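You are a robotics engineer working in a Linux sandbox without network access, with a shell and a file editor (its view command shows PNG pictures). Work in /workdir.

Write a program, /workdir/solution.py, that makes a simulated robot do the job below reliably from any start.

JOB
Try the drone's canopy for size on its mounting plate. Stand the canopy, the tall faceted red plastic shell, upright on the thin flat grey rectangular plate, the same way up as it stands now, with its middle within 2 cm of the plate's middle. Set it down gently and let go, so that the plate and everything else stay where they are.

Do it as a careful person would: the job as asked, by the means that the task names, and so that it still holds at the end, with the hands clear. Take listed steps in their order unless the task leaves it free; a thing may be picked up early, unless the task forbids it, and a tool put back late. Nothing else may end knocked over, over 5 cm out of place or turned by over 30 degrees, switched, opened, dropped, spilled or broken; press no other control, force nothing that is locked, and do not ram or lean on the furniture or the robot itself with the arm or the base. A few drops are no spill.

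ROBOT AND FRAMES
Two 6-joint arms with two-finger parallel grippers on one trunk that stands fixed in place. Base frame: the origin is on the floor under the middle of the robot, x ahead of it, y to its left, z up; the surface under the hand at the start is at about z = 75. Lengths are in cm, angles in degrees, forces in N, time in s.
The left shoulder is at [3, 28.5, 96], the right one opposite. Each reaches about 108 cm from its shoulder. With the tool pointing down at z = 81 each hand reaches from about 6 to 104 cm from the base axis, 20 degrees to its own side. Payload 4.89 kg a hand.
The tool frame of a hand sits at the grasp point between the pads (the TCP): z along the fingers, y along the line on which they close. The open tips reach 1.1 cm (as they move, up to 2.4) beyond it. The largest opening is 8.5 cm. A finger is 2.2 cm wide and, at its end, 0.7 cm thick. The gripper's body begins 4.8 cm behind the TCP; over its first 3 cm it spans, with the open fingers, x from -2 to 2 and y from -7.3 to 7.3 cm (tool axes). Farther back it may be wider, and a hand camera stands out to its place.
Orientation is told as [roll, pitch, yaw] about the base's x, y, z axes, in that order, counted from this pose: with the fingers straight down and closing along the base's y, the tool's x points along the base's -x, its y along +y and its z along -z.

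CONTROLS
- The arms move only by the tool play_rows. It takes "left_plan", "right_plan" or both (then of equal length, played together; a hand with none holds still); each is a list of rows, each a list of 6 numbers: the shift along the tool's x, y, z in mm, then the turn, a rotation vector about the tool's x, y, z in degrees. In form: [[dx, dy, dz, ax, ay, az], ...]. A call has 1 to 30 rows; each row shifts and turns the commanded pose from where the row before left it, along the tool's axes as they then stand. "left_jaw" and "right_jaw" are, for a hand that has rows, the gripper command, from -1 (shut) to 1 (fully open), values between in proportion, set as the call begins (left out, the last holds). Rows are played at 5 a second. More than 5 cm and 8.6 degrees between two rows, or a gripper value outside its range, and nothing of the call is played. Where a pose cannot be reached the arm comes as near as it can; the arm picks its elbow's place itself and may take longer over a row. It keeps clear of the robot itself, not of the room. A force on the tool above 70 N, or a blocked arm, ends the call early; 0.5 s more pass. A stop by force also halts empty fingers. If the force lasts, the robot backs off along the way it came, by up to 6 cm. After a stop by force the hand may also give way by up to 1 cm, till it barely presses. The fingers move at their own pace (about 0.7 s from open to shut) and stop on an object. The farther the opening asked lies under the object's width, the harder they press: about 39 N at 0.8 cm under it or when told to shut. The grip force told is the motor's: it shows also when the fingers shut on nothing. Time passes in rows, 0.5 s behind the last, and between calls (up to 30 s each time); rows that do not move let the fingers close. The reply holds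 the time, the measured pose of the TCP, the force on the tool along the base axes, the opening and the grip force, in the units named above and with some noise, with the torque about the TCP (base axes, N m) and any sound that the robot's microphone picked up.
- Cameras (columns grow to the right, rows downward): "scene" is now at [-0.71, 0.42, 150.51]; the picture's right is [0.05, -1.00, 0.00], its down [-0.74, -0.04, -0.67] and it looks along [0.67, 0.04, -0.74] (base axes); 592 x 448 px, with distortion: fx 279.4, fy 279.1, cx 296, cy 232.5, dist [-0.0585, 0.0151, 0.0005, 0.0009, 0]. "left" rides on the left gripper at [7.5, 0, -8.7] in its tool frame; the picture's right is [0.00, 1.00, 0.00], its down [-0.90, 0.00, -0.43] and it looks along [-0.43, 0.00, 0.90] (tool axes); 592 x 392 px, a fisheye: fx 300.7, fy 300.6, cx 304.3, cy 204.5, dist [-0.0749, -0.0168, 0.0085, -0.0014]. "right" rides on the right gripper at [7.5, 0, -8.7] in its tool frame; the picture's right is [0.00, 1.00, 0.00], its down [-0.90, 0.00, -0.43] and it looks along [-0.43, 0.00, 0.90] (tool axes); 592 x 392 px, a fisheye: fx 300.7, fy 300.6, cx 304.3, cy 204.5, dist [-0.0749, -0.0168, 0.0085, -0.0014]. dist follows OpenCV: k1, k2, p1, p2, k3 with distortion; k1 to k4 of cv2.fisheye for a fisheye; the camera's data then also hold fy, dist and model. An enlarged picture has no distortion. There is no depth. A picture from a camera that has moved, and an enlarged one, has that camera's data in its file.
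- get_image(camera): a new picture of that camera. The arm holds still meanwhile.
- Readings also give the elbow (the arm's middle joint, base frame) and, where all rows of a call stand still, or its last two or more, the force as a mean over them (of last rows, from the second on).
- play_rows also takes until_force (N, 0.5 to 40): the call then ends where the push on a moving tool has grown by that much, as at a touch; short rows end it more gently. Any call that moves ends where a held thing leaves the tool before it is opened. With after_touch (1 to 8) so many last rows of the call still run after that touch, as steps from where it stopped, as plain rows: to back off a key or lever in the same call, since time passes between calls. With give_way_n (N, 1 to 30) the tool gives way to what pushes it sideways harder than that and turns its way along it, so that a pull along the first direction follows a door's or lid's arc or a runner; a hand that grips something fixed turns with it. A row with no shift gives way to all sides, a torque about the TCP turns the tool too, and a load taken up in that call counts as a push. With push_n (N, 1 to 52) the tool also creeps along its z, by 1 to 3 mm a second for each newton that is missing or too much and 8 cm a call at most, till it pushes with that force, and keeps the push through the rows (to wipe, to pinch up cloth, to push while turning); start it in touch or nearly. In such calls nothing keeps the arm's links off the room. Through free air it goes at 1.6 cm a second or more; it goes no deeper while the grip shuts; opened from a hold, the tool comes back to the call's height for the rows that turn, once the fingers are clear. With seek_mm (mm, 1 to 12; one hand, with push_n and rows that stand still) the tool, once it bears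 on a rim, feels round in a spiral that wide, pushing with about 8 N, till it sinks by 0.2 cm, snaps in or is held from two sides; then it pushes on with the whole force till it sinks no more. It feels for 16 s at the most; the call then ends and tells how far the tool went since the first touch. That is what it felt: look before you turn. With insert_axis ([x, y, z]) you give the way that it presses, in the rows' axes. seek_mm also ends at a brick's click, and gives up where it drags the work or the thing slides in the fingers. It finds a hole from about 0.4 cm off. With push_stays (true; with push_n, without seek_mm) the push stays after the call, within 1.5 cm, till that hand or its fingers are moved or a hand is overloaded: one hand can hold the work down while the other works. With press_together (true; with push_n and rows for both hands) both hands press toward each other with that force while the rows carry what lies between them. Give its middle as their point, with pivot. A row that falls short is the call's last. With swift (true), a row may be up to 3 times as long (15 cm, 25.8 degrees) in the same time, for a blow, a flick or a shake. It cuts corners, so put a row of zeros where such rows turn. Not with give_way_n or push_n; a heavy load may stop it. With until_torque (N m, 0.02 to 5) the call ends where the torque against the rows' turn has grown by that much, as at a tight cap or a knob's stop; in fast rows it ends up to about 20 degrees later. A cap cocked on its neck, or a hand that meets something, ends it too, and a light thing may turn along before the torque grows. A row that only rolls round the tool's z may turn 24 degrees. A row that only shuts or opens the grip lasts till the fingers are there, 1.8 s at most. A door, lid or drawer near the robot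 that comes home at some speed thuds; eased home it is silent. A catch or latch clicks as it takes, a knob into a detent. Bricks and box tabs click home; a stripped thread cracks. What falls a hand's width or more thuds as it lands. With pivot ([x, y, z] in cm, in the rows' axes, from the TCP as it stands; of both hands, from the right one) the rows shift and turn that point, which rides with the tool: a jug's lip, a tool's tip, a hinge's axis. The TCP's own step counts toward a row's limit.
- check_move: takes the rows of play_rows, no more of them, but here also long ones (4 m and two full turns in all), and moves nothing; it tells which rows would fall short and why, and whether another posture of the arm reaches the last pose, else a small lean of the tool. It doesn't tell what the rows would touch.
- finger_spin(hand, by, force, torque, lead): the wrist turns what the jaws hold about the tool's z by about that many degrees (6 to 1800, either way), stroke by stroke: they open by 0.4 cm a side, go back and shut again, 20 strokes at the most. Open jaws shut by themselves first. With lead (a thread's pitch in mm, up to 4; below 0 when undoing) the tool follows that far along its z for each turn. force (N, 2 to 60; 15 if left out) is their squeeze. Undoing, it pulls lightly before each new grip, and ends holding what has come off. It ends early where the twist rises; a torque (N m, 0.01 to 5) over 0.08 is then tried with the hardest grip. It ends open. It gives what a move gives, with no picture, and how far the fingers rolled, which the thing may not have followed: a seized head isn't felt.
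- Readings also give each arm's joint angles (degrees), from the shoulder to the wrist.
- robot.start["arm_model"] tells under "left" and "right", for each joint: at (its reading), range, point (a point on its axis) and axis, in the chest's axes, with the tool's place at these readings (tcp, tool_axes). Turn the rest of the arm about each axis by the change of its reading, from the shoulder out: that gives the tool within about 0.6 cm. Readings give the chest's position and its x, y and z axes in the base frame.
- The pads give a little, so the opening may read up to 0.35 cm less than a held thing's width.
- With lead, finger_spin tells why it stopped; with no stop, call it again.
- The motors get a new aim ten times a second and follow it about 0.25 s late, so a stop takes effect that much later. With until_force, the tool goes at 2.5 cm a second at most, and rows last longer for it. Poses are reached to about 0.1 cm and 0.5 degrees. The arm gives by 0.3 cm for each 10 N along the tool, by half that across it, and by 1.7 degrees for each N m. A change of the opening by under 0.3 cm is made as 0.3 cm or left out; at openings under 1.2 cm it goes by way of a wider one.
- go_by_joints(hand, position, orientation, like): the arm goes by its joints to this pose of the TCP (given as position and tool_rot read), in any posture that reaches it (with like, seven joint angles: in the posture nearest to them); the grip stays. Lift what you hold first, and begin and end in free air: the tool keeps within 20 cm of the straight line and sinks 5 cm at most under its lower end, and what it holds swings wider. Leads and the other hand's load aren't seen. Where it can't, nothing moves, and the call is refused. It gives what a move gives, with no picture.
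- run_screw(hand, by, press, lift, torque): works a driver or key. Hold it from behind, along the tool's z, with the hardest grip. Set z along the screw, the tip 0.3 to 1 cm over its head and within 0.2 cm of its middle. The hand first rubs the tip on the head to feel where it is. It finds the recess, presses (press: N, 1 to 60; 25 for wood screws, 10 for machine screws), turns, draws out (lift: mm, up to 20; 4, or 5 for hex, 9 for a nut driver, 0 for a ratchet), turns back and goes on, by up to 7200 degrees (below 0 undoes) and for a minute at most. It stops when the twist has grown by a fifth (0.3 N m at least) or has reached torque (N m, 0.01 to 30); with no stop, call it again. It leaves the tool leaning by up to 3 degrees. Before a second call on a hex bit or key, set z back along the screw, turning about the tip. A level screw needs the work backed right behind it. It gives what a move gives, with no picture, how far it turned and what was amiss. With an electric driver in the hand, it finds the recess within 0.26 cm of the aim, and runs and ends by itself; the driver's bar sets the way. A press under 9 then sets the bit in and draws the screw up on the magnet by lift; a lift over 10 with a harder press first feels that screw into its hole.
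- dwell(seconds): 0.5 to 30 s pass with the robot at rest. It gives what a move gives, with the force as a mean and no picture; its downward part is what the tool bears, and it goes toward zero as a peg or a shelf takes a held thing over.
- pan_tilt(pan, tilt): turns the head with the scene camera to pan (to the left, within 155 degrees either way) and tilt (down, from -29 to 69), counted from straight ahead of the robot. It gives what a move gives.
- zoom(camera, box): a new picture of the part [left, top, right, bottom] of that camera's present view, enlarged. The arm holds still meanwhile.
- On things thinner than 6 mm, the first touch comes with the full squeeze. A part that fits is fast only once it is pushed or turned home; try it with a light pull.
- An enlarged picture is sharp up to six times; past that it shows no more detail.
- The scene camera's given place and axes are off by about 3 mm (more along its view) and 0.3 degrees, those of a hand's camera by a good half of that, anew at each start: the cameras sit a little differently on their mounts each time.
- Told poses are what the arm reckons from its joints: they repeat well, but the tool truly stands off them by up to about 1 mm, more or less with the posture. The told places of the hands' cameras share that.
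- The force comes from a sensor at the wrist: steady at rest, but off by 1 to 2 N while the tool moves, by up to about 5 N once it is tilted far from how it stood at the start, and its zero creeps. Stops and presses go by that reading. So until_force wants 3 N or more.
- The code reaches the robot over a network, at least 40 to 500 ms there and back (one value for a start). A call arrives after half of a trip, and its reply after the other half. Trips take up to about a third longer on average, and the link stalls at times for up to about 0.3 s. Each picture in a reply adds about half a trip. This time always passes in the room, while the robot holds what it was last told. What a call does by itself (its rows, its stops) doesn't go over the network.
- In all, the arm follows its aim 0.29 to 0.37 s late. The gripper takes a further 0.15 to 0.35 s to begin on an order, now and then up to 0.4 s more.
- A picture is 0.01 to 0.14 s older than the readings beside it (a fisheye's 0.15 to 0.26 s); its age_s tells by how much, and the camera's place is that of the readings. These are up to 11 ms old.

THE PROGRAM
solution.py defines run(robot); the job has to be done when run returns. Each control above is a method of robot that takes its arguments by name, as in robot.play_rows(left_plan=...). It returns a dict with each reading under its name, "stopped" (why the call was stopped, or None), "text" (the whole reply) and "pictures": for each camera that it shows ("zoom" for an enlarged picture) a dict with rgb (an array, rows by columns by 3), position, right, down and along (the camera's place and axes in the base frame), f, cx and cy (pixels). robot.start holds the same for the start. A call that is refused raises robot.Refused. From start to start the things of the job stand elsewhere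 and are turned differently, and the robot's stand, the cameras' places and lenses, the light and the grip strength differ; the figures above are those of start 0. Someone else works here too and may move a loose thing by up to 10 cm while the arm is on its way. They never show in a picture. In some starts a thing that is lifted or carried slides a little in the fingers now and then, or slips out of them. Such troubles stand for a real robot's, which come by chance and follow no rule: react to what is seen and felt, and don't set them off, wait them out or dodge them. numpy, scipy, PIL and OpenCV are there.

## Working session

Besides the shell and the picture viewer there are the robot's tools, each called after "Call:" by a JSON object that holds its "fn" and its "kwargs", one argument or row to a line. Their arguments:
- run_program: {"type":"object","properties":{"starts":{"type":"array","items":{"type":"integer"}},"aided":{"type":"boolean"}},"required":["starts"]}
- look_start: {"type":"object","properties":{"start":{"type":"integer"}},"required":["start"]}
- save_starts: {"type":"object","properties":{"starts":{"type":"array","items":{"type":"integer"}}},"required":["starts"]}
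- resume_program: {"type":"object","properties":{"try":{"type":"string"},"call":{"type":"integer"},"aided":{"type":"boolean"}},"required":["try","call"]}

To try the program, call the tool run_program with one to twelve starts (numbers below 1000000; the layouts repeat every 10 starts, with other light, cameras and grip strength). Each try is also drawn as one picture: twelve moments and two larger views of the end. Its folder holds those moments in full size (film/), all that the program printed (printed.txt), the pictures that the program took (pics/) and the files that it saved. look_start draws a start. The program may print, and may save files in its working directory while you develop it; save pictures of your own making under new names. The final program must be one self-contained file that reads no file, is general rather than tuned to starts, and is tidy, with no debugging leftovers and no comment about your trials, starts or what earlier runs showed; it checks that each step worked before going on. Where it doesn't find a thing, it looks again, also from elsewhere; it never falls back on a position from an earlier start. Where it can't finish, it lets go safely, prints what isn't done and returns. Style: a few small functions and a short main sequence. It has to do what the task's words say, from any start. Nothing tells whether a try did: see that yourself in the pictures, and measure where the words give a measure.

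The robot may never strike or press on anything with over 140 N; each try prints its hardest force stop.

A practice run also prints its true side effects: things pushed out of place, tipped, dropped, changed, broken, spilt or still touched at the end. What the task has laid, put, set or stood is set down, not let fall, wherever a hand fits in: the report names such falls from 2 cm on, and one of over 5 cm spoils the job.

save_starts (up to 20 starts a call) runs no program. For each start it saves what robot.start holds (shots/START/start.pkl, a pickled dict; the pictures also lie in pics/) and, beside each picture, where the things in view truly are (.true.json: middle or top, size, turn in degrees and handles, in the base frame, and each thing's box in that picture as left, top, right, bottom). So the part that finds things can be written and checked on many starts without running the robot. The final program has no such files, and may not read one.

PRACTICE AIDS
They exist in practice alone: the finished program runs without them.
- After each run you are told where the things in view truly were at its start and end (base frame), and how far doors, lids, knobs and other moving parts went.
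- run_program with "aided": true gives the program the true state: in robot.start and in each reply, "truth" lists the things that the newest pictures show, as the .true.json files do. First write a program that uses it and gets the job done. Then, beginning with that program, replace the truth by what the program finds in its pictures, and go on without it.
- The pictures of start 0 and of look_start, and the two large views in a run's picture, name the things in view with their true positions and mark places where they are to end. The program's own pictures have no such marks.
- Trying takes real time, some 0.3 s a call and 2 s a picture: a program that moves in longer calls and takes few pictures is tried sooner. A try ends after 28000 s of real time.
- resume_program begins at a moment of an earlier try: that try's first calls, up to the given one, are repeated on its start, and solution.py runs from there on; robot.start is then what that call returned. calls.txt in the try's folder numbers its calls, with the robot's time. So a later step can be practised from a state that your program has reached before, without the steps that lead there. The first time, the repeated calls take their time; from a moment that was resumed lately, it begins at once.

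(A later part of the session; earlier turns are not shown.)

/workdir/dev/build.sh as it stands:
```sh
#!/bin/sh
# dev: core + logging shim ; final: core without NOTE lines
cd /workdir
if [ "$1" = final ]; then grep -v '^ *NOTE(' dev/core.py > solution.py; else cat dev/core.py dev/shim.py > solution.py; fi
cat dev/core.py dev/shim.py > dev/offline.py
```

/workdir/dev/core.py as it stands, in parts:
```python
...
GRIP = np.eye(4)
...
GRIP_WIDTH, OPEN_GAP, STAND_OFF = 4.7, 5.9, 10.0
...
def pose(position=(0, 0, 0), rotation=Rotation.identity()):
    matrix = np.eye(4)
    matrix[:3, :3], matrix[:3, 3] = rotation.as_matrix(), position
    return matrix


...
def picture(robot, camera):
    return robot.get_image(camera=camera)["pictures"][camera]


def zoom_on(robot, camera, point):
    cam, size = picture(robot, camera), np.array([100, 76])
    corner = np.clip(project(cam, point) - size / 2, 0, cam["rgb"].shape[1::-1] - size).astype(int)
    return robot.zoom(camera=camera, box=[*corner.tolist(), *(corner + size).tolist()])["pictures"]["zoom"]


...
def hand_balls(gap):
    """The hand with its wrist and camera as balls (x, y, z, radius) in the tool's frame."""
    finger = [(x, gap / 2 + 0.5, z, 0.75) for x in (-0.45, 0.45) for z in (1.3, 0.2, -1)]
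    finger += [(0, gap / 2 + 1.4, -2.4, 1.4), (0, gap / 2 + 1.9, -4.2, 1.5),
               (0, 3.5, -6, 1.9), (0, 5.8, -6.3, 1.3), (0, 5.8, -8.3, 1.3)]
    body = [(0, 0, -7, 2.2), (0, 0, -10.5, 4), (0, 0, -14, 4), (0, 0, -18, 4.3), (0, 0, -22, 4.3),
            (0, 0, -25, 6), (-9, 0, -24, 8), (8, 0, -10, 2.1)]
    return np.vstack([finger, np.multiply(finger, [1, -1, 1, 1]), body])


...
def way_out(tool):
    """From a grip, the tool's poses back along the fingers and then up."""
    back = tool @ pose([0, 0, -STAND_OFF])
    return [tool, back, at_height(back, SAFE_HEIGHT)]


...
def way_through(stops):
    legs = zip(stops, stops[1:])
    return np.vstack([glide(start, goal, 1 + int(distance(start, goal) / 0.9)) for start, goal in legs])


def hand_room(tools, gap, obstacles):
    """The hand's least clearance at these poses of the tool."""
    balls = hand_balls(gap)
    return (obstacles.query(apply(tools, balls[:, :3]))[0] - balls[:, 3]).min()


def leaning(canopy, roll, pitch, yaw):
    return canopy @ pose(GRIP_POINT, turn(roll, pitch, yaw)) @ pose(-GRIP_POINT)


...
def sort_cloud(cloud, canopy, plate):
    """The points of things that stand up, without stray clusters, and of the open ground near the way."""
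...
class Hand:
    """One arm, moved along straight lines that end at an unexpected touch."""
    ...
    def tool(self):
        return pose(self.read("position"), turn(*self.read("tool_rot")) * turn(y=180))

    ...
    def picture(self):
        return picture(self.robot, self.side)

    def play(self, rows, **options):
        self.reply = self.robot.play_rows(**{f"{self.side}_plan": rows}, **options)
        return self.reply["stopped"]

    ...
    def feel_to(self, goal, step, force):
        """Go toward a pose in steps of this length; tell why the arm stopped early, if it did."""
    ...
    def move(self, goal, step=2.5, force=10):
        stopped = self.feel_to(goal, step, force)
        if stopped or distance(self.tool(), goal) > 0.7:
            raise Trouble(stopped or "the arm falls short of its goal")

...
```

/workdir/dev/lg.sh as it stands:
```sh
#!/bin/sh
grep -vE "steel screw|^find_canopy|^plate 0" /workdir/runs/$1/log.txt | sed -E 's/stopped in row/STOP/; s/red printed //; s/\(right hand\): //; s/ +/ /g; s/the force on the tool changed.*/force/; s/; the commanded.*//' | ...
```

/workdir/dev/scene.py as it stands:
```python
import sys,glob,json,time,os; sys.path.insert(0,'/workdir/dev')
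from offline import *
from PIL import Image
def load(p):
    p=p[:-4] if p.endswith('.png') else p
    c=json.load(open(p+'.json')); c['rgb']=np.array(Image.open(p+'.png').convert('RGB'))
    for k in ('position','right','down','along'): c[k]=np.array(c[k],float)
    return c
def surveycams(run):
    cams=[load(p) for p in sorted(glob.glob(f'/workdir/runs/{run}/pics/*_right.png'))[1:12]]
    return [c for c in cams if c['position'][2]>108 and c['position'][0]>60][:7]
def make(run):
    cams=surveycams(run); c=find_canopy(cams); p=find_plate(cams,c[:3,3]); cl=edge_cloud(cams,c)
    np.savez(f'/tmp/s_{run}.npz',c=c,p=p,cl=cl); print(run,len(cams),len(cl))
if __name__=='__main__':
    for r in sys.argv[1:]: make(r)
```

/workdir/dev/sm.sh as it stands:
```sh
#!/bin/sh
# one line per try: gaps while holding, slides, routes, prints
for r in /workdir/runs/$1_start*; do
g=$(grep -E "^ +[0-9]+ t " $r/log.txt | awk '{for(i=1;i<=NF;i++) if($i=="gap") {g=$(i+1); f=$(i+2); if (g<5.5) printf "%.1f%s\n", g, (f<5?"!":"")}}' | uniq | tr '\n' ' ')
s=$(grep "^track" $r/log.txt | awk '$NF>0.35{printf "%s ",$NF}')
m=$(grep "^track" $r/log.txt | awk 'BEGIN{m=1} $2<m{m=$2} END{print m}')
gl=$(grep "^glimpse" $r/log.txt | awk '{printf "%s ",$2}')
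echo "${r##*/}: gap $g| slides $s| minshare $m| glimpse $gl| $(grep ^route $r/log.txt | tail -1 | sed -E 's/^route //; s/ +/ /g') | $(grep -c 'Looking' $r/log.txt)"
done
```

Call:
{"fn": "run_program", "kwargs": {
  "starts": [130,133,116,120],
  "aided": true
}}

```text
start 130: the program ran to its end; ended at 276 s after 116 calls; force stops 0; side effects: none; picture: runs/022_start130/film.png
truly, at the start (base frame, cm): red printed canopy middle [96.2, -8.4, 79.7], turned -90.0 degrees; grey mounting plate middle [87.9, -10.2, 75.6], turned -142.0 degrees; red propeller nut middle [63.6, 32.0, 94.7], turned -90.0 degrees; motor bell middle [63.6, 32.0, 92.5], turned to 0.0 degrees (shut 0.0, open 360.0); quadcopter middle [80.0, 16.4, 83.9], turned -90.0 degrees; iron cord middle [60.0, -36.3, 75.4]; black power lead middle [72.7, 24.8, 78.1]; red power lead middle [73.2, 24.4, 78.1]; quadcopter's amber plug middle [71.8, 22.2, 76.7], turned -28.0 degrees; red battery lead middle [71.7, 16.3, 78.5]; black battery lead middle [71.5, 16.7, 78.3]; flight battery middle [77.4, 14.2, 81.4], turned -90.0 degrees; flight battery's amber socket middle [71.2, 21.0, 76.6], turned -28.0 degrees; pliers handle middle [66.2, 31.0, 75.9], turned to -0.0 degrees (shut 0.0, open 35.0); long-nose pliers middle [64.5, 29.4, 75.9], turned -85.0 degrees; red propeller nut middle [96.4, 32.0, 94.7], turned -90.0 degrees
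truly, at the end (base frame, cm): red printed canopy middle [86.7, -10.4, 80.4], turned -79.0 degrees; grey mounting plate middle [87.9, -10.2, 75.6], turned -142.0 degrees; red propeller nut middle [63.6, 32.0, 94.7], turned -90.0 degrees; motor bell middle [63.6, 32.0, 92.5], turned to 0.0 degrees (shut 0.0, open 360.0); red propeller nut middle [96.4, -2.0, 94.7], turned -90.0 degrees; motor bell middle [96.4, -2.0, 92.5], turned to 0.0 degrees (shut 0.0, open 360.0); tail light button middle [92.5, -18.4, 78.7], slid to -0.0 (shut 0.0, open 0.2); blue painter's tape middle [94.6, -21.0, 80.0], turned -98.0 degrees; red tail light middle [91.5, -15.2, 77.4], turned -100.0 degrees; soldering iron middle [77.0, -13.8, 76.3], turned -136.0 degrees; long steel screw middle [84.6, -7.0, 75.7], turned -50.0 degrees; long steel screw middle [85.1, -6.1, 75.7], turned -47.0 degrees; quadcopter middle [80.0, 16.4, 83.9], turned -90.0 degrees; long steel screw middle [85.1, -5.4, 75.7], turned -44.0 degrees; red propeller nut middle [63.6, -2.0, 94.7], turned -90.0 degrees; long steel screw middle [85.3, -4.7, 75.7], turned -45.0 degrees
truly, parts that move: motor bell turns from 0 (shut) to 360 (open) degrees: 0 at the start, 0 to 0 on the way, 0 at the end; pliers handle turns from 0 (shut) to 35 (open) degrees: -0 at the start, -0 to -0 on the way, -0 at the end; motor bell turns from 0 (shut) to 360 (open) degrees: 0 at the start, 0 to 0 on the way, 0 at the end; motor bell turns from 0 (shut) to 360 (open) degrees: 0 at the start, 0 to 0 on the way, 0 at the end; tail light button slides from 0 (shut) to 2 (open) mm: -0 at the start, -0 to -0 on the way, -0 at the end; motor bell turns from 0 (shut) to 360 (open) degrees: 0 at the start, 0 to 0 on the way, 0 at the end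; 9 mm box's right catch turns from 0 (shut) to 80 (open) degrees: -0 at the start, -0 to -0 on the way, -0 at the end; temperature dial turns from -60 (shut) to 60 (open) degrees: -60 at the start, -60 to -60 on the way, -60 at the end
Looking again: the canopy is not seen where it should be.
Done: the canopy stands on the plate.

start 133: the program ran to its end; ended at 285 s after 115 calls; force stops 0; side effects: none; picture: runs/022_start133/film.png
truly, at the start (base frame, cm): red printed canopy middle [96.2, -8.4, 79.7], turned -90.0 degrees; grey mounting plate middle [87.9, -10.2, 75.6], turned -142.0 degrees; red propeller nut middle [63.6, -2.0, 94.7], turned -90.0 degrees; motor bell middle [63.6, -2.0, 92.5], turned to 0.0 degrees (shut 0.0, open 360.0); red propeller nut middle [63.6, 32.0, 94.7], turned -90.0 degrees; motor bell middle [63.6, 32.0, 92.5], turned to 0.0 degrees (shut 0.0, open 360.0); iron cord middle [60.0, -36.3, 75.4]; spare radio receiver middle [62.0, 0.6, 76.3], turned -63.0 degrees; red battery lead middle [71.7, 16.3, 78.5]; black battery lead middle [71.5, 16.7, 78.3]; quadcopter middle [80.0, 16.4, 83.9], turned -90.0 degrees; flight battery's amber socket middle [71.2, 21.0, 76.6], turned -28.0 degrees; quadcopter's amber plug middle [71.8, 22.2, 76.7], turned -28.0 degrees; black power lead middle [72.7, 24.8, 78.1]; red power lead middle [73.2, 24.4, 78.1]; long-nose pliers middle [64.5, 29.4, 75.9], turned -85.0 degrees
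truly, at the end (base frame, cm): red printed canopy middle [86.8, -10.4, 80.4], turned -80.0 degrees; grey mounting plate middle [87.9, -10.2, 75.6], turned -142.0 degrees; red propeller nut middle [96.4, -2.0, 94.7], turned -90.0 degrees; motor bell middle [96.4, -2.0, 92.5], turned to 0.0 degrees (shut 0.0, open 360.0); red propeller nut middle [63.6, -2.0, 94.7], turned -90.0 degrees; motor bell middle [63.6, -2.0, 92.5], turned to 0.0 degrees (shut 0.0, open 360.0); red propeller nut middle [63.6, 32.0, 94.7], turned -90.0 degrees; tail light button middle [92.5, -18.4, 78.7], slid to -0.0 (shut 0.0, open 0.2); blue painter's tape middle [94.6, -21.0, 80.0], turned -98.0 degrees; motor bell middle [63.6, 32.0, 92.5], turned to 0.0 degrees (shut 0.0, open 360.0); red tail light middle [91.5, -15.2, 77.4], turned -100.0 degrees; soldering iron middle [77.0, -13.8, 76.3], turned -136.0 degrees; long steel screw middle [84.6, -7.0, 75.7], turned -50.0 degrees; long steel screw middle [85.1, -6.1, 75.7], turned -47.0 degrees; long steel screw middle [85.1, -5.4, 75.7], turned -44.0 degrees; long steel screw middle [85.3, -4.7, 75.7], turned -45.0 degrees
truly, parts that move: motor bell turns from 0 (shut) to 360 (open) degrees: 0 at the start, 0 to 0 on the way, 0 at the end; motor bell turns from 0 (shut) to 360 (open) degrees: 0 at the start, 0 to 0 on the way, 0 at the end; motor bell turns from 0 (shut) to 360 (open) degrees: 0 at the start, 0 to 0 on the way, 0 at the end; tail light button slides from 0 (shut) to 2 (open) mm: -0 at the start, -0 to -0 on the way, -0 at the end; soldering station power button slides from 0 (shut) to 2 (open) mm: -0 at the start, -0 to -0 on the way, -0 at the end; 9 mm box's right catch turns from 0 (shut) to 80 (open) degrees: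 -0 at the start, -0 to -0 on the way, -0 at the end; motor bell turns from 0 (shut) to 360 (open) degrees: 0 at the start, 0 to 0 on the way, 0 at the end; 9 mm box's left catch turns from 0 (shut) to 80 (open) degrees: -0 at the start, -0 to -0 on the way, -0 at the end
Looking again: the canopy sits askew in the fingers.
Done: the canopy stands on the plate.

start 116: the program ran to its end; ended at 300 s after 124 calls; force stops 0; side effects: none; picture: runs/022_start116/film.png
truly, at the start (base frame, cm): red printed canopy middle [96.2, -8.4, 79.7], turned -90.0 degrees; grey mounting plate middle [87.9, -10.2, 75.6], turned -142.0 degrees; red propeller nut middle [63.6, 32.0, 94.7], turned -90.0 degrees; motor bell middle [63.6, 32.0, 92.5], turned to 0.0 degrees (shut 0.0, open 360.0); red propeller nut middle [63.6, -2.0, 94.7], turned -90.0 degrees; motor bell middle [63.6, -2.0, 92.5], turned to 0.0 degrees (shut 0.0, open 360.0); soldering station power button middle [75.7, -51.2, 81.4], slid to -0.0 (shut 0.0, open 0.2); iron cord middle [60.0, -36.3, 75.4]; soldering station middle [81.6, -48.0, 79.4], turned -90.0 degrees; temperature dial middle [74.8, -50.4, 77.6], turned to -60.0 degrees (shut -60.0, open 60.0); spare radio receiver middle [62.0, 0.6, 76.3], turned -63.0 degrees; quadcopter middle [80.0, 16.4, 83.9], turned -90.0 degrees; red battery lead middle [71.7, 16.3, 78.5]; tied jumper wire bundle middle [69.7, -15.6, 75.8], turned -90.0 degrees; black battery lead middle [71.5, 16.7, 78.3]; soldering iron middle [77.0, -13.8, 76.3], turned -136.0 degrees
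truly, at the end (base frame, cm): red printed canopy middle [86.5, -10.5, 80.4], turned -84.0 degrees; grey mounting plate middle [87.9, -10.2, 75.6], turned -142.0 degrees; red propeller nut middle [96.4, -2.0, 94.7], turned -90.0 degrees; motor bell middle [96.4, -2.0, 92.5], turned to 0.0 degrees (shut 0.0, open 360.0); tail light button middle [92.5, -18.4, 78.7], slid to -0.0 (shut 0.0, open 0.2); blue painter's tape middle [94.6, -21.0, 80.0], turned -98.0 degrees; red propeller nut middle [63.6, 32.0, 94.7], turned -90.0 degrees; red tail light middle [91.5, -15.2, 77.4], turned -100.0 degrees; motor bell middle [63.6, 32.0, 92.5], turned to 0.0 degrees (shut 0.0, open 360.0); red propeller nut middle [63.6, -2.0, 94.7], turned -90.0 degrees; soldering iron middle [77.0, -13.8, 76.3], turned -136.0 degrees; motor bell middle [63.6, -2.0, 92.5], turned to 0.0 degrees (shut 0.0, open 360.0); long steel screw middle [84.6, -7.0, 75.7], turned -50.0 degrees; long steel screw middle [85.1, -6.1, 75.7], turned -47.0 degrees; long steel screw middle [85.1, -5.4, 75.7], turned -44.0 degrees; long steel screw middle [85.3, -4.7, 75.7], turned -45.0 degrees
truly, parts that move: motor bell turns from 0 (shut) to 360 (open) degrees: 0 at the start, 0 to 0 on the way, 0 at the end; motor bell turns from 0 (shut) to 360 (open) degrees: 0 at the start, 0 to 0 on the way, 0 at the end; soldering station power button slides from 0 (shut) to 2 (open) mm: -0 at the start, -0 to -0 on the way, -0 at the end; temperature dial turns from -60 (shut) to 60 (open) degrees: -60 at the start, -60 to -60 on the way, -60 at the end; motor bell turns from 0 (shut) to 360 (open) degrees: 0 at the start, 0 to 0 on the way, 0 at the end; tail light button slides from 0 (shut) to 2 (open) mm: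 -0 at the start, -0 to -0 on the way, -0 at the end; 9 mm box's right catch turns from 0 (shut) to 80 (open) degrees: -0 at the start, -0 to -0 on the way, -0 at the end; motor bell turns from 0 (shut) to 360 (open) degrees: 0 at the start, 0 to 0 on the way, 0 at the end
Looking again: stopped in row 10 (right hand): the force on the tool changed by as much as was asked; the commanded pose now lies on the row's line, as far along as the tool got.
Looking again: stopped in row 11 (right hand): the force on the tool changed by as much as was asked; the commanded pose now lies on the row's line, as far along as the tool got.
Done: the canopy stands on the plate.

start 120: the program ran to its end; ended at 268 s after 102 calls; force stops 0; side effects: none; picture: runs/022_start120/film.png
truly, at the start (base frame, cm): red printed canopy middle [96.2, -8.4, 79.7], turned -90.0 degrees; grey mounting plate middle [87.9, -10.2, 75.6], turned -142.0 degrees; red propeller nut middle [63.6, 32.1, 94.7], turned -90.0 degrees; motor bell middle [63.6, 32.1, 92.5], turned to 0.0 degrees (shut 0.0, open 360.0); black power lead middle [72.7, 24.8, 78.1]; red power lead middle [73.2, 24.5, 78.1]; long-nose pliers middle [64.5, 29.4, 75.9], turned -85.0 degrees; pliers handle middle [66.2, 31.0, 75.9], turned to -0.0 degrees (shut 0.0, open 35.0); quadcopter's amber plug middle [71.8, 22.2, 76.7], turned -28.0 degrees; iron cord middle [60.0, -36.3, 75.4]; flight battery's amber socket middle [71.2, 21.0, 76.6], turned -28.0 degrees; quadcopter middle [80.0, 16.4, 83.9], turned -90.0 degrees; black battery lead middle [71.5, 16.7, 78.3]; red battery lead middle [71.7, 16.4, 78.5]; blue spudger middle [70.2, 35.7, 75.7], turned -106.0 degrees; flight battery middle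 [77.4, 14.2, 81.4], turned -90.0 degrees
truly, at the end (base frame, cm): red printed canopy middle [86.7, -10.4, 80.4], turned -81.0 degrees; grey mounting plate middle [87.9, -10.1, 75.6], turned -142.0 degrees; red propeller nut middle [63.6, 32.1, 94.7], turned -90.0 degrees; motor bell middle [63.6, 32.1, 92.5], turned to 0.0 degrees (shut 0.0, open 360.0); red propeller nut middle [96.4, -2.0, 94.7], turned -90.0 degrees; motor bell middle [96.4, -2.0, 92.5], turned to 0.0 degrees (shut 0.0, open 360.0); black power lead middle [72.7, 24.8, 78.1]; red power lead middle [73.2, 24.5, 78.1]; tail light button middle [92.5, -18.4, 78.7], slid to -0.0 (shut 0.0, open 0.2); long-nose pliers middle [64.5, 29.4, 75.9], turned -85.0 degrees; blue painter's tape middle [94.6, -21.0, 80.0], turned -98.0 degrees; pliers handle middle [66.2, 31.0, 75.9], turned to -0.0 degrees (shut 0.0, open 35.0); quadcopter's amber plug middle [71.8, 22.2, 76.7], turned -28.0 degrees; red tail light middle [91.5, -15.1, 77.4], turned -100.0 degrees; flight battery's amber socket middle [71.2, 21.0, 76.6], turned -28.0 degrees; quadcopter middle [80.0, 16.4, 83.9], turned -90.0 degrees
truly, parts that move: motor bell turns from 0 (shut) to 360 (open) degrees: 0 at the start, 0 to 0 on the way, 0 at the end; pliers handle turns from 0 (shut) to 35 (open) degrees: -0 at the start, -0 to -0 on the way, -0 at the end; motor bell turns from 0 (shut) to 360 (open) degrees: 0 at the start, 0 to 0 on the way, 0 at the end; motor bell turns from 0 (shut) to 360 (open) degrees: 0 at the start, 0 to 0 on the way, 0 at the end; tail light button slides from 0 (shut) to 2 (open) mm: -0 at the start, -0 to -0 on the way, -0 at the end; motor bell turns from 0 (shut) to 360 (open) degrees: 0 at the start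, 0 to 0 on the way, 0 at the end; 9 mm box's left catch turns from 0 (shut) to 80 (open) degrees: -0 at the start, -0 to -0 on the way, -0 at the end
Looking again: stopped in row 10 (right hand): the force on the tool changed by as much as was asked; the commanded pose now lies on the row's line, as far along as the tool got.
Done: the canopy stands on the plate.
```

```bash
cd /workdir; for s in 130 133; do echo "== $s"; dev/lg.sh 022_start$s 1,200 | grep -n "" | sed -n '/^[0-9]*:grip/,/PRINT/p' | cut -d: -f2- | head -32; done
```

```text
== 130
grip (0, 0, 0) -0.07 0.48
 24 t 76.70 [92.6, -11.88, 85.33] F [0.1, -2.1, -0.8] gap 5.92 0.10 
track 0.98 [96. -8.18 75.3 ] [ 0.2 0.3 45. ] 0.07
 26 t 81.80 [98.05, -6.32, 79.18] F [0.3, -1.8, -0.6] gap 5.92 0.10 
track 0.98 [95.99 -8.23 75.3 ] [ 0.2 0.3 45.1] 0.13
 28 t 84.60 [98.05, -6.32, 79.19] F [-0.1, -2.1, -0.7] gap 4.72 39.10 
 truth 28 canopy [96.0, -8.0, 79.7] -92.00 0
glimpse 0.98 [ 87.08 -10.73 76. ]
track 0.91 [95.87 -7.79 75.3 ] [-0.7 -0. 43.2] 0.45
route 29.12 (0.4, 3.5, 10, 4, 0) [(0.44, 1.2)] off [-1.04 -0.26] 54.95 [0.4 0.92 1.15 1.4 1.65 1.88 1.6 ]
 32 t 89.30 [98.24, -6.63, 79.61] F [0.3, -1.5, -1.3] gap 4.72 39.80 
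 truth 32 canopy [96.2, -8.2, 80.1] -92.00 0
track 0.88 [96.13 -8. 75.7 ] [-0.7 -0.8 42.5] 0.15
 34 t 93.50 [95.67, -3.52, 80.17] F [0.6, -1.4, -0.4] gap 4.52 38.50 
 truth 34 canopy [93.4, -5.1, 80.1] -92.00 6
 35 t 95.50 [95.67, -3.52, 80.17] F [0.7, -1.6, -0.4] gap 4.52 39.80 
track 0.90 [92.82 -4.94 75.72] [ 3.2 4.5 42.3] 1.11
route 27.89 (0.4, 4.0, 6, 4, 0) [(0.49, 0.99)] off [-1.04 -0.26] 54.95 [0.4 1.35 1.44 1.52 1.82 1.89 1.6 ]
 37 t 101.60 [98.15, -6.48, 80.86] F [0.5, -1.7, -1.0] gap 4.40 35.60 
 truth 37 canopy [96.1, -8.0, 79.8] -93.00 1
track 0.93 [96.24 -7.89 75.48] [-3. -1.5 40.1] 0.83
route 32.61 (0.4, 4.0, 0, 0, 0) [(0.3, 1.01)] off [-1.04 -0.26] 54.95 [0.4 1.56 1.48 1.41 2. 1.93 1.6 ]
 39 t 106.10 [97.89, -6.68, 81.3] F [0.5, -1.1, -1.3] gap 4.40 35.60 
 truth 39 canopy [95.8, -8.2, 80.2] -93.00 1
track 0.89 [95.91 -8.04 75.87] [-2. -1.1 40.8] 0.16
 41 t 109.80 [95.27, -3.18, 82.55] F [0.6, -2.1, -0.9] gap 4.40 36.10 
 truth 41 canopy [93.3, -4.7, 81.4] -92.00 2
track 0.48 [93.69 -4.45 76.89] [-3.5 -3.5 42.2] 0.42
 43 t 113.40 [97.94, -6.66, 81.43] F [0.2, -1.3, -1.0] gap 4.40 36.70 
 truth 43 canopy [95.9, -8.2, 80.3] -94.00 3
track 0.87 [96.09 -8.01 75.88] [-3. -1.9 40.9] 0.14
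PRINT Looking again: the canopy is not seen where it should be.
== 133
grip (0, 0, 0) -0.02 0.56
 24 t 75.10 [92.91, -11.95, 85.23] F [-1.0, 1.6, 3.7] gap 5.93 0.00 
track 0.98 [96.31 -8.27 75.25] [ 0.1 0.4 45. ] 0.12
 26 t 80.60 [98.49, -6.31, 79.14] F [-1.4, 1.5, 4.1] gap 5.93 0.10 
track 0.95 [96.26 -8.35 75.25] [ 0.1 0.4 44.9] 0.20
 28 t 83.70 [98.52, -6.32, 79.24] F [-1.2, 1.8, 6.2] gap 4.73 36.00 
 truth 28 canopy [96.1, -8.1, 79.7] -93.00 1
glimpse 0.97 [ 87.37 -10.29 76. ]
track 0.95 [96.17 -8.12 75.31] [-0.8 0.8 42.8] 0.33
route 25.04 (0.4, 3.5, 10, 4, 0) [(0.47, 0.99)] off [-1.05 -0.25] 54.68 [0.4 0.93 1.19 1.45 1.72 1.98 1.65]
 32 t 89.30 [98.77, -6.35, 79.51] F [-1.6, 1.7, 3.3] gap 4.73 36.10 
 truth 32 canopy [96.4, -8.1, 80.0] -93.00 2
track 0.91 [96.49 -8.14 75.63] [-1.4 0.6 42.2] 0.13
 34 t 92.80 [96.14, -3.21, 80.25] F [-0.7, 0.6, 2.4] gap 4.49 33.40 
 truth 34 canopy [93.7, -5.1, 79.8] -88.00 2
 35 t 94.90 [96.15, -3.24, 80.24] F [-0.4, 0.4, 2.4] gap 4.49 33.70 
track 0.85 [93.86 -5.01 75.6 ] [ 1.2 -0.8 45.9] 1.79
route 19.58 (0.4, 3.5, 6, 4, 0) [(0.66, 0.97)] off [-1.05 -0.25] 54.68 [0.4 1.65 1.58 1.58 1.84 1.89 1.65]
 37 t 101.80 [97.81, -6.12, 81.13] F [-1.6, 1.5, 3.4] gap 4.27 34.80 
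 truth 37 canopy [95.5, -7.8, 79.7] -94.00 0
 38 t 104.00 [97.81, -6.12, 81.13] F [-1.4, 1.8, 3.2] gap 4.27 35.50 
track 0.92 [96.87 -7.35 75.13] [-5.2 -7.4 37.4] 1.81
route 21.85 (0.4, 3.5, 3, 0, 0) [(0.68, 1.01)] off [-1.05 -0.25] 54.68 [1.01 1.71 1.49 1.47 1.67 1.89 1.65]
 40 t 109.50 [97.35, -6.89, 82.78] F [-0.9, 1.4, 3.1] gap 4.27 34.30 
 truth 40 canopy [95.0, -8.6, 81.4] -94.00 0
track 0.92 [95.97 -8.4 77.01] [-4.6 -4.6 37.5] 0.65
route 24.31 (0.4, 3.5, 0, 0, 0) [(0.46, 1.12)] off [-1.05 -0.25] 54.68 [0.98 1.66 1.46 1.46 1.69 1.88 1.65]
 42 t 114.30 [97.77, -6.71, 82.47] F [-1.4, 1.4, 3.3] gap 4.27 34.70 
 truth 42 canopy [95.5, -8.4, 81.1] -94.00 0
track 0.93 [96.25 -8.27 76.72] [-4.4 -3.8 37.7] 0.17
PRINT Looking again: the canopy sits askew in the fingers.
grip (0, 0, 0) 0.33 1.10
```

```bash
cd /workdir; for s in 116 120; do echo "== $s"; dev/lg.sh 022_start$s 1,300 | grep -B4 PRINT | head -12; done; dev/sm.sh 022 | cut -c1-260
```

```text
== 116
grip (0, 0, 0) -0.11 0.48
 24 t 70.60 [92.78, -12.15, 84.91] F [-2.9, 2.1, -0.2] gap 5.91 0.00 
track 0.99 [96.29 -8.36 74.98] [ 0.2 -0. 45. ] 0.07
 26 t 75.70 [97.83, -6.99, 79.45] F [-2.8, 3.0, 1.0] gap 5.91 0.00 STOP 10 force
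PRINT Looking again: STOP 10 force
--
grip (0, 0, 0) 0.05 0.60
 51 t 149.90 [92.73, -12.25, 84.93] F [-3.5, 1.9, -0.7] gap 5.91 0.10 
track 0.98 [96.28 -8.34 74.95] [ 0.4 0.1 45.1] 0.10
 53 t 155.00 [97.83, -7.08, 79.43] F [-3.3, 2.0, -1.1] gap 5.91 0.20 STOP 11 force
PRINT Looking again: STOP 11 force
--
== 120
grip (0, 0, 0) -0.18 0.56
 24 t 81.00 [93.09, -12.07, 85.12] F [2.0, 2.8, -1.1] gap 5.91 0.20 
track 0.93 [96.54 -8.19 75.21] [-0.1 -0.3 44.9] 0.07
 26 t 86.70 [98.55, -6.58, 79.51] F [2.9, 3.9, 2.0] gap 5.91 0.40 STOP 10 force
PRINT Looking again: STOP 10 force
--
 truth 85 canopy [86.7, -10.4, 80.4] -81.00 1
 86 t 221.90 [88.9, -7.99, 80.02] F [2.0, 3.3, -1.2] gap 5.96 0.10 
 87 t 226.80 [84.58, -15.03, 85.59] F [2.0, 3.6, -1.1] gap 5.96 0.10 
stands_on [-1.06 0.44 0.03] 1.15 1.60
PRINT Done: the canopy stands on the plate.
022_start116: gap 4.9 4.8 | slides | minshare 0.76| glimpse 0.98 0.98 0.98 0.97 0.85 | 29.82 (0.4, 3.5, 10, 0, 0) [(0.52, 1.11)] off [-1.13 -0.3 ] 54.86 [0.4 1.05 1.23 1.42 1.62 1.73 1.6 ] | 2
022_start120: gap 5.0 4.8 | slides 0.59 0.41 | minshare 0.80| glimpse 0.98 0.98 0.95 0.77 | 62.69 (0.4, 3.5, 10, 4, 0) [(0.15, 1.18)] off [-1.08 -0.37] 55.33 [0.4 0.57 0.75 1.08 1.45 1.44 1.44] | 1
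022_start130: gap 4.7 4.5 4.4 4.7 | slides 0.45 1.11 0.83 0.42 0.46 | minshare 0.48| glimpse 0.98 0.98 0.98 0.98 0.95 | 31.16 (0.4, 3.5, 10, 4, 0) [(0.45, 1.21)] off [-1.07 -0.4 ] 57.14 [0.8 0.65 0.86 1.08 1.3 1.4 1.6 ] | 1
022_start133: gap 4.7 4.5 4.3 4.7 4.6 | slides 1.79 1.81 0.65 | minshare 0.77| glimpse 0.97 0.97 0.98 0.97 0.90 | 24.64 (0.4, 3.5, 6, 4, 0) [(0.48, 0.96)] off [-1.05 -0.25] 55.77 [1.1 1.1 1.28 1.46 1.64 1.77 1.7 ] | 1
```

```bash
cd /workdir; grep -E "^ *(26|53) " runs/022_start116/calls.txt | cut -c1-400;  grep -E "^ *26 " runs/022_start120/calls.txt | cut -c1-400; ls runs/022_start133/pics | grep right.png | tr '\n' ' '; cat dev/mont.py | head -20
```

```text
26 75.7 s play_rows
53 155.0 s play_rows
26 86.7 s play_rows
000_right.png 009_right.png 011_right.png 014_right.png 017_right.png 019_right.png 022_right.png 024_right.png 031_right.png 034_right.png 038_right.png 041_right.png 045_right.png 049_right.png 052_right.png 054_right.png 067_right.png 070_right.png 072_right.png 075_right.png 077_right.png 080_right.png 082_right.png 088_right.png 091_right.png 095_right.png 097_right.png 099_right.png 102_right.png 104_right.png 106_right.png 110_right.png 112_right.png 114_right.png 118_right.png 125_right.png 127_right.png 130_right.png 132_right.png 134_right.png 137_right.png 139_right.png import sys
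from PIL import Image, ImageDraw
out,cols=sys.argv[1],int(sys.argv[2]); fs=sys.argv[3:]
ims=[Image.open(f).convert('RGB') for f in fs]
w=max(i.width for i in ims); h=max(i.height for i in ims)
W=Image.new('RGB',(w*cols,h*((len(ims)+cols-1)//cols)))
for k,i in enumerate(ims):
    ImageDraw.Draw(i).text((3,3),'/'.join(fs[k].split('/')[-3:]),fill=(0,255,255)); W.paste(i,(w*(k%cols),h*(k//cols)))
W.save(out)
```

```bash
cd /workdir; python - <<'EOF'
from PIL import Image
fs=['runs/022_start133/pics/%s_right.png'%n for n in ('034','038','041','045','049','054')]
W=Image.new('RGB',(3*420,2*330))
for k,f in enumerate(fs): W.paste(Image.open(f).convert('RGB').crop((90,62,510,392)),(420*(k%3),330*(k//3)))
W.save('/tmp/m.png')
EOF
```

```text
(no output)
```

View /tmp/m.png

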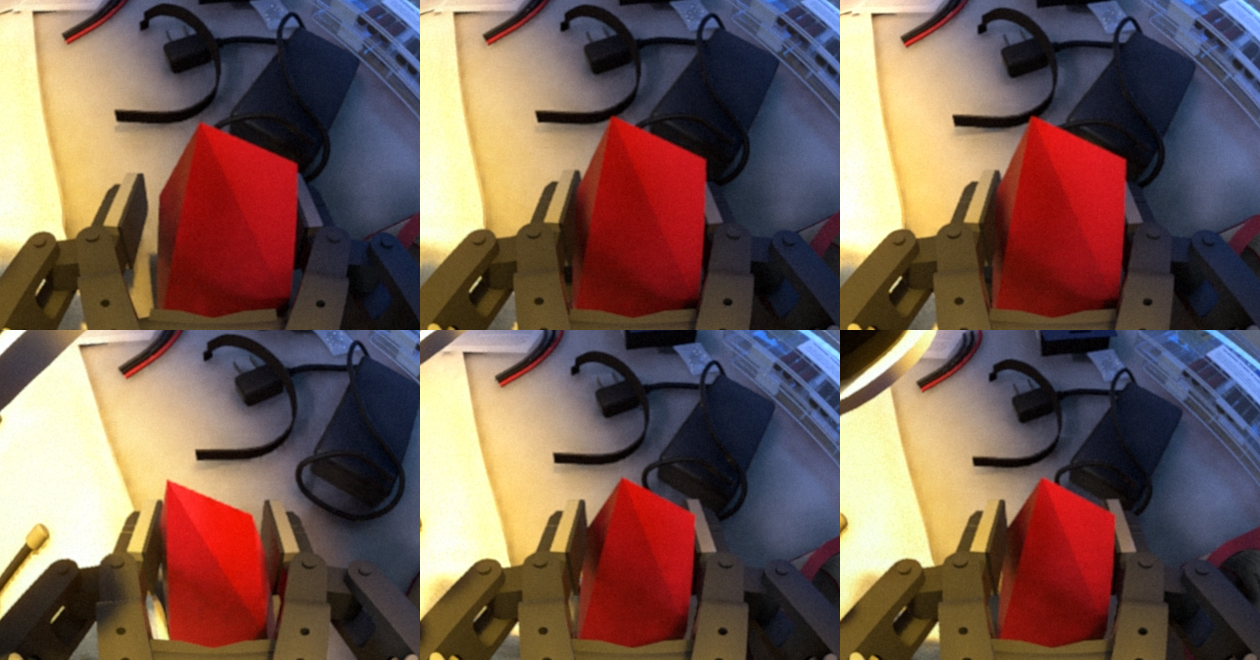

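```bash
cd /workdir/dev; cp core.py core_v8a.py; cat > probe3.py <<'EOF'

def run(robot):
    hand = Hand(robot, "right")
    hand.play([[0] * 6] * 2)
    back = hand.tool()
    def read(tag):
        r = robot.dwell(seconds=0.6)
        return np.array(r["right_force"]), np.array(r["right_torque"])
    hand.move(back @ pose([0, 0, 8]), step=1, force=5)
    f0, t0 = read(0)
    for d in (8.6, 9.0, 9.3, 9.6):
        s = hand.feel_to(back @ pose([0, 0, d]), step=0.1, force=9)
        f, t = read(0)
        R = hand.tool()[:3, :3]
        f, t = (f - f0) @ R, (t - t0) @ R
        print(d, (inv(back) @ hand.tool())[:3, 3].round(2), bool(s), "F", f.round(1), "T", t.round(2), "lever", (100 * np.cross(f, t) / (f @ f)).round(1))
        if s or norm(f) > 7:
            break
    zoom_on(robot, "scene", hand.tool()[:3, 3] + [0, -4, 0])
    hand.picture()
EOF
cat core.py probe3.py | grep -v '^ *NOTE(' > ../solution.py
```

```text
(no output)
```

Call:
{"fn": "resume_program", "kwargs": {
  "try": "022_start116",
  "call": 24,
  "aided": true
}}

```text
start 116: the program ran to its end; ended at 90 s after 14 calls; force stops 0; side effects: tape dispenser is still touched; picture: runs/023_start116/film.png
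truly, at the start (base frame, cm): red printed canopy middle [96.2, -8.4, 79.7], turned -90.0 degrees; grey mounting plate middle [87.9, -10.2, 75.6], turned -142.0 degrees; red propeller nut middle [63.6, 32.0, 94.7], turned -90.0 degrees; motor bell middle [63.6, 32.0, 92.5], turned to 0.0 degrees (shut 0.0, open 360.0); red propeller nut middle [63.6, -2.0, 94.7], turned -90.0 degrees; motor bell middle [63.6, -2.0, 92.5], turned to 0.0 degrees (shut 0.0, open 360.0); soldering station power button middle [75.7, -51.2, 81.4], slid to -0.0 (shut 0.0, open 0.2); iron cord middle [60.0, -36.3, 75.4]; soldering station middle [81.6, -48.0, 79.4], turned -90.0 degrees; temperature dial middle [74.8, -50.4, 77.6], turned to -60.0 degrees (shut -60.0, open 60.0); spare radio receiver middle [62.0, 0.6, 76.3], turned -63.0 degrees; quadcopter middle [80.0, 16.4, 83.9], turned -90.0 degrees; red battery lead middle [71.7, 16.3, 78.5]; tied jumper wire bundle middle [69.7, -15.6, 75.8], turned -90.0 degrees; black battery lead middle [71.5, 16.7, 78.3]; soldering iron middle [77.0, -13.8, 76.3], turned -136.0 degrees
truly, at the end (base frame, cm): red printed canopy middle [96.2, -8.4, 79.7], turned -90.0 degrees; grey mounting plate middle [87.9, -10.2, 75.6], turned -142.0 degrees; black mains adapter middle [107.4, -4.4, 76.9], turned -79.0 degrees; black cable strap middle [102.9, 3.9, 77.0], turned -91.0 degrees; tail light button middle [92.5, -18.4, 78.7], slid to -0.0 (shut 0.0, open 0.2); adapter plug middle [106.3, 3.8, 75.9], turned -111.0 degrees; red tail light middle [91.5, -15.2, 77.4], turned -100.0 degrees; long steel screw middle [85.3, -4.7, 75.7], turned -45.0 degrees; long steel screw middle [85.1, -5.4, 75.7], turned -44.0 degrees; long steel screw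 middle [85.1, -6.1, 75.7], turned -47.0 degrees; motor bell middle [96.4, -2.0, 92.5], turned to 0.0 degrees (shut 0.0, open 360.0); long steel screw middle [84.6, -7.0, 75.7], turned -50.0 degrees; blue painter's tape middle [94.6, -21.0, 80.0], turned -98.0 degrees; adapter cord middle [111.7, -1.0, 75.5]; red propeller nut middle [96.4, -2.0, 94.7], turned -90.0 degrees; red tape dispenser middle [104.1, -19.8, 77.6], turned -91.0 degrees
truly, parts that move: motor bell turns from 0 (shut) to 360 (open) degrees: 0 at the start, 0 to 0 on the way, 0 at the end; motor bell turns from 0 (shut) to 360 (open) degrees: 0 at the start, 0 to 0 on the way, 0 at the end; soldering station power button slides from 0 (shut) to 2 (open) mm: -0 at the start, -0 to -0 on the way, -0 at the end; temperature dial turns from -60 (shut) to 60 (open) degrees: -60 at the start, -60 to -60 on the way, -60 at the end; motor bell turns from 0 (shut) to 360 (open) degrees: 0 at the start, 0 to 0 on the way, 0 at the end; 9 mm box's right catch turns from 0 (shut) to 80 (open) degrees: -0 at the start, -0 to -0 on the way, -0 at the end; motor bell turns from 0 (shut) to 360 (open) degrees: 0 at the start, 0 to 0 on the way, 0 at the end; 6 mm box's left catch turns from 0 (shut) to 80 (open) degrees: -0 at the start, -0 to -0 on the way, -0 at the end
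8.6 [0.02 0.07 8.59] False F [ 0.1  0.1 -0.4] T [ 0.04 -0.01 -0.02] lever [-2.9 -7.1 -2.9]
9.0 [0.04 0.03 8.98] False F [ 1.   0.3 -1. ] T [-0.01 -0.04 -0.07] lever [-2.6  4.1 -1.6]
9.3 [0.17 0.01 9.2 ] False F [ 2.1  0.7 -2.6] T [-0.1  -0.03 -0.17] lever [-1.8  5.2 -0. ]
9.6 [0.19 0.06 9.35] False F [ 4.3 -0.6 -6.2] T [-0.41 -0.16 -0.29] lever [-1.4  6.5 -1.6]
```

```bash
cd /workdir/dev
python - <<'EOF'
s=open('core.py').read()
s=s.replace('''    finger += [(0, gap / 2 + 1.4, -2.4, 1.4), (0, gap / 2 + 1.9, -4.2, 1.5),
               (0, 3.5, -6, 1.9), (0, 5.8, -6.3, 1.3), (0, 5.8, -8.3, 1.3)]
''','''    finger += [(x, gap / 2 + y, z, 1.25) for x in (-0.5, 0.5) for y, z in ((1.7, -2.4), (2.3, -4.2))]
    finger += [(0, 3.5, -6, 1.9), (0, 5.8, -6.3, 1.3), (0, 5.8, -8.3, 1.3)]
''')
open('core.py','w').write(s)
EOF
./build.sh; python scene.py 022_start116 022_start120 022_start130 022_start133; cat > t64.py <<'EOF'
import offline as O
from offline import *
import glob,sys
np.set_printoptions(linewidth=220,suppress=True,legacy='1.25',precision=2)
O.NOTE=lambda *a,**k:None
for f in sorted(glob.glob('/tmp/s_022*.npz'))+['/tmp/s_011_start12.npz','/tmp/s_007_start1.npz']:
    d=np.load(f); c=d['c']; p=d['p']
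    standing, flat = sort_cloud(d['cl'], c, p); obs=cKDTree(standing)
    def room(lean,deep): return hand_room(way_through(way_out(leaning(c,*lean)@GRIP@pose([0,0,deep-1.5]))),OPEN_GAP,obs)
    print(f[7:-4],c[:3,3],'deep .6/1.5',np.array([room((0,0,0),x) for x in (.6,1.5)]),'yaw',np.array([room((0,0,y),1.5) for y in (-5,-10,-15)]),'roll',np.array([room((r,0,0),1.5) for r in (-4,-7)]),'both',round(room((-4,0,-8),1.5),2))
EOF
python t64.py
```

```text
find_canopy 0.96 7 1.04 [96.24 -8.35 74.98] [ 0.2 -0.  44.8]
plate 0.46 [ 87.87 -10.11  75.5 ] 35
022_start116 7 23996
find_canopy 0.94 7 1.04 [96.6  -8.19 75.21] [-0.1 -0.3 45. ]
plate 0.46 [88.24 -9.94 75.5 ] 35
022_start120 7 19241
find_canopy 0.94 7 1.04 [96.03 -8.12 75.3 ] [ 0.2  0.3 44.9]
plate 0.44 [87.66 -9.87 75.8 ] 36
022_start130 7 25155
find_canopy 0.95 7 1.04 [96.35 -8.18 75.25] [ 0.1  0.4 44.7]
plate 0.45 [87.99 -9.94 75.8 ] 35
022_start133 7 22162
022_start116 [96.24 -8.35 74.98] deep .6/1.5 [-0.12 -0.45] yaw [-0.27 -0.    0.14] roll [-0.05  0.21] both 0.14
022_start120 [96.6  -8.19 75.21] deep .6/1.5 [-0.27 -0.54] yaw [-0.35 -0.19 -0.08] roll [-0.34 -0.19] both -0.02
022_start130 [96.03 -8.12 75.3 ] deep .6/1.5 [-0.15 -0.32] yaw [-0.23 -0.05  0.08] roll [-0.08  0.07] both 0.12
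022_start133 [96.35 -8.18 75.25] deep .6/1.5 [-0.22 -0.38] yaw [-0.22  0.12  0.43] roll [0.01 0.16] both 0.13
011_start12 [96.14 -3.3  75.32] deep .6/1.5 [-0.42 -0.49] yaw [-0.37 -0.13  0.05] roll [-0.29 -0.12] both -0.06
007_start1 [101.39  -3.53  74.98] deep .6/1.5 [-0.06 -0.4 ] yaw [-0.21  0.06  0.41] roll [-0.01  0.29] both 0.3
```

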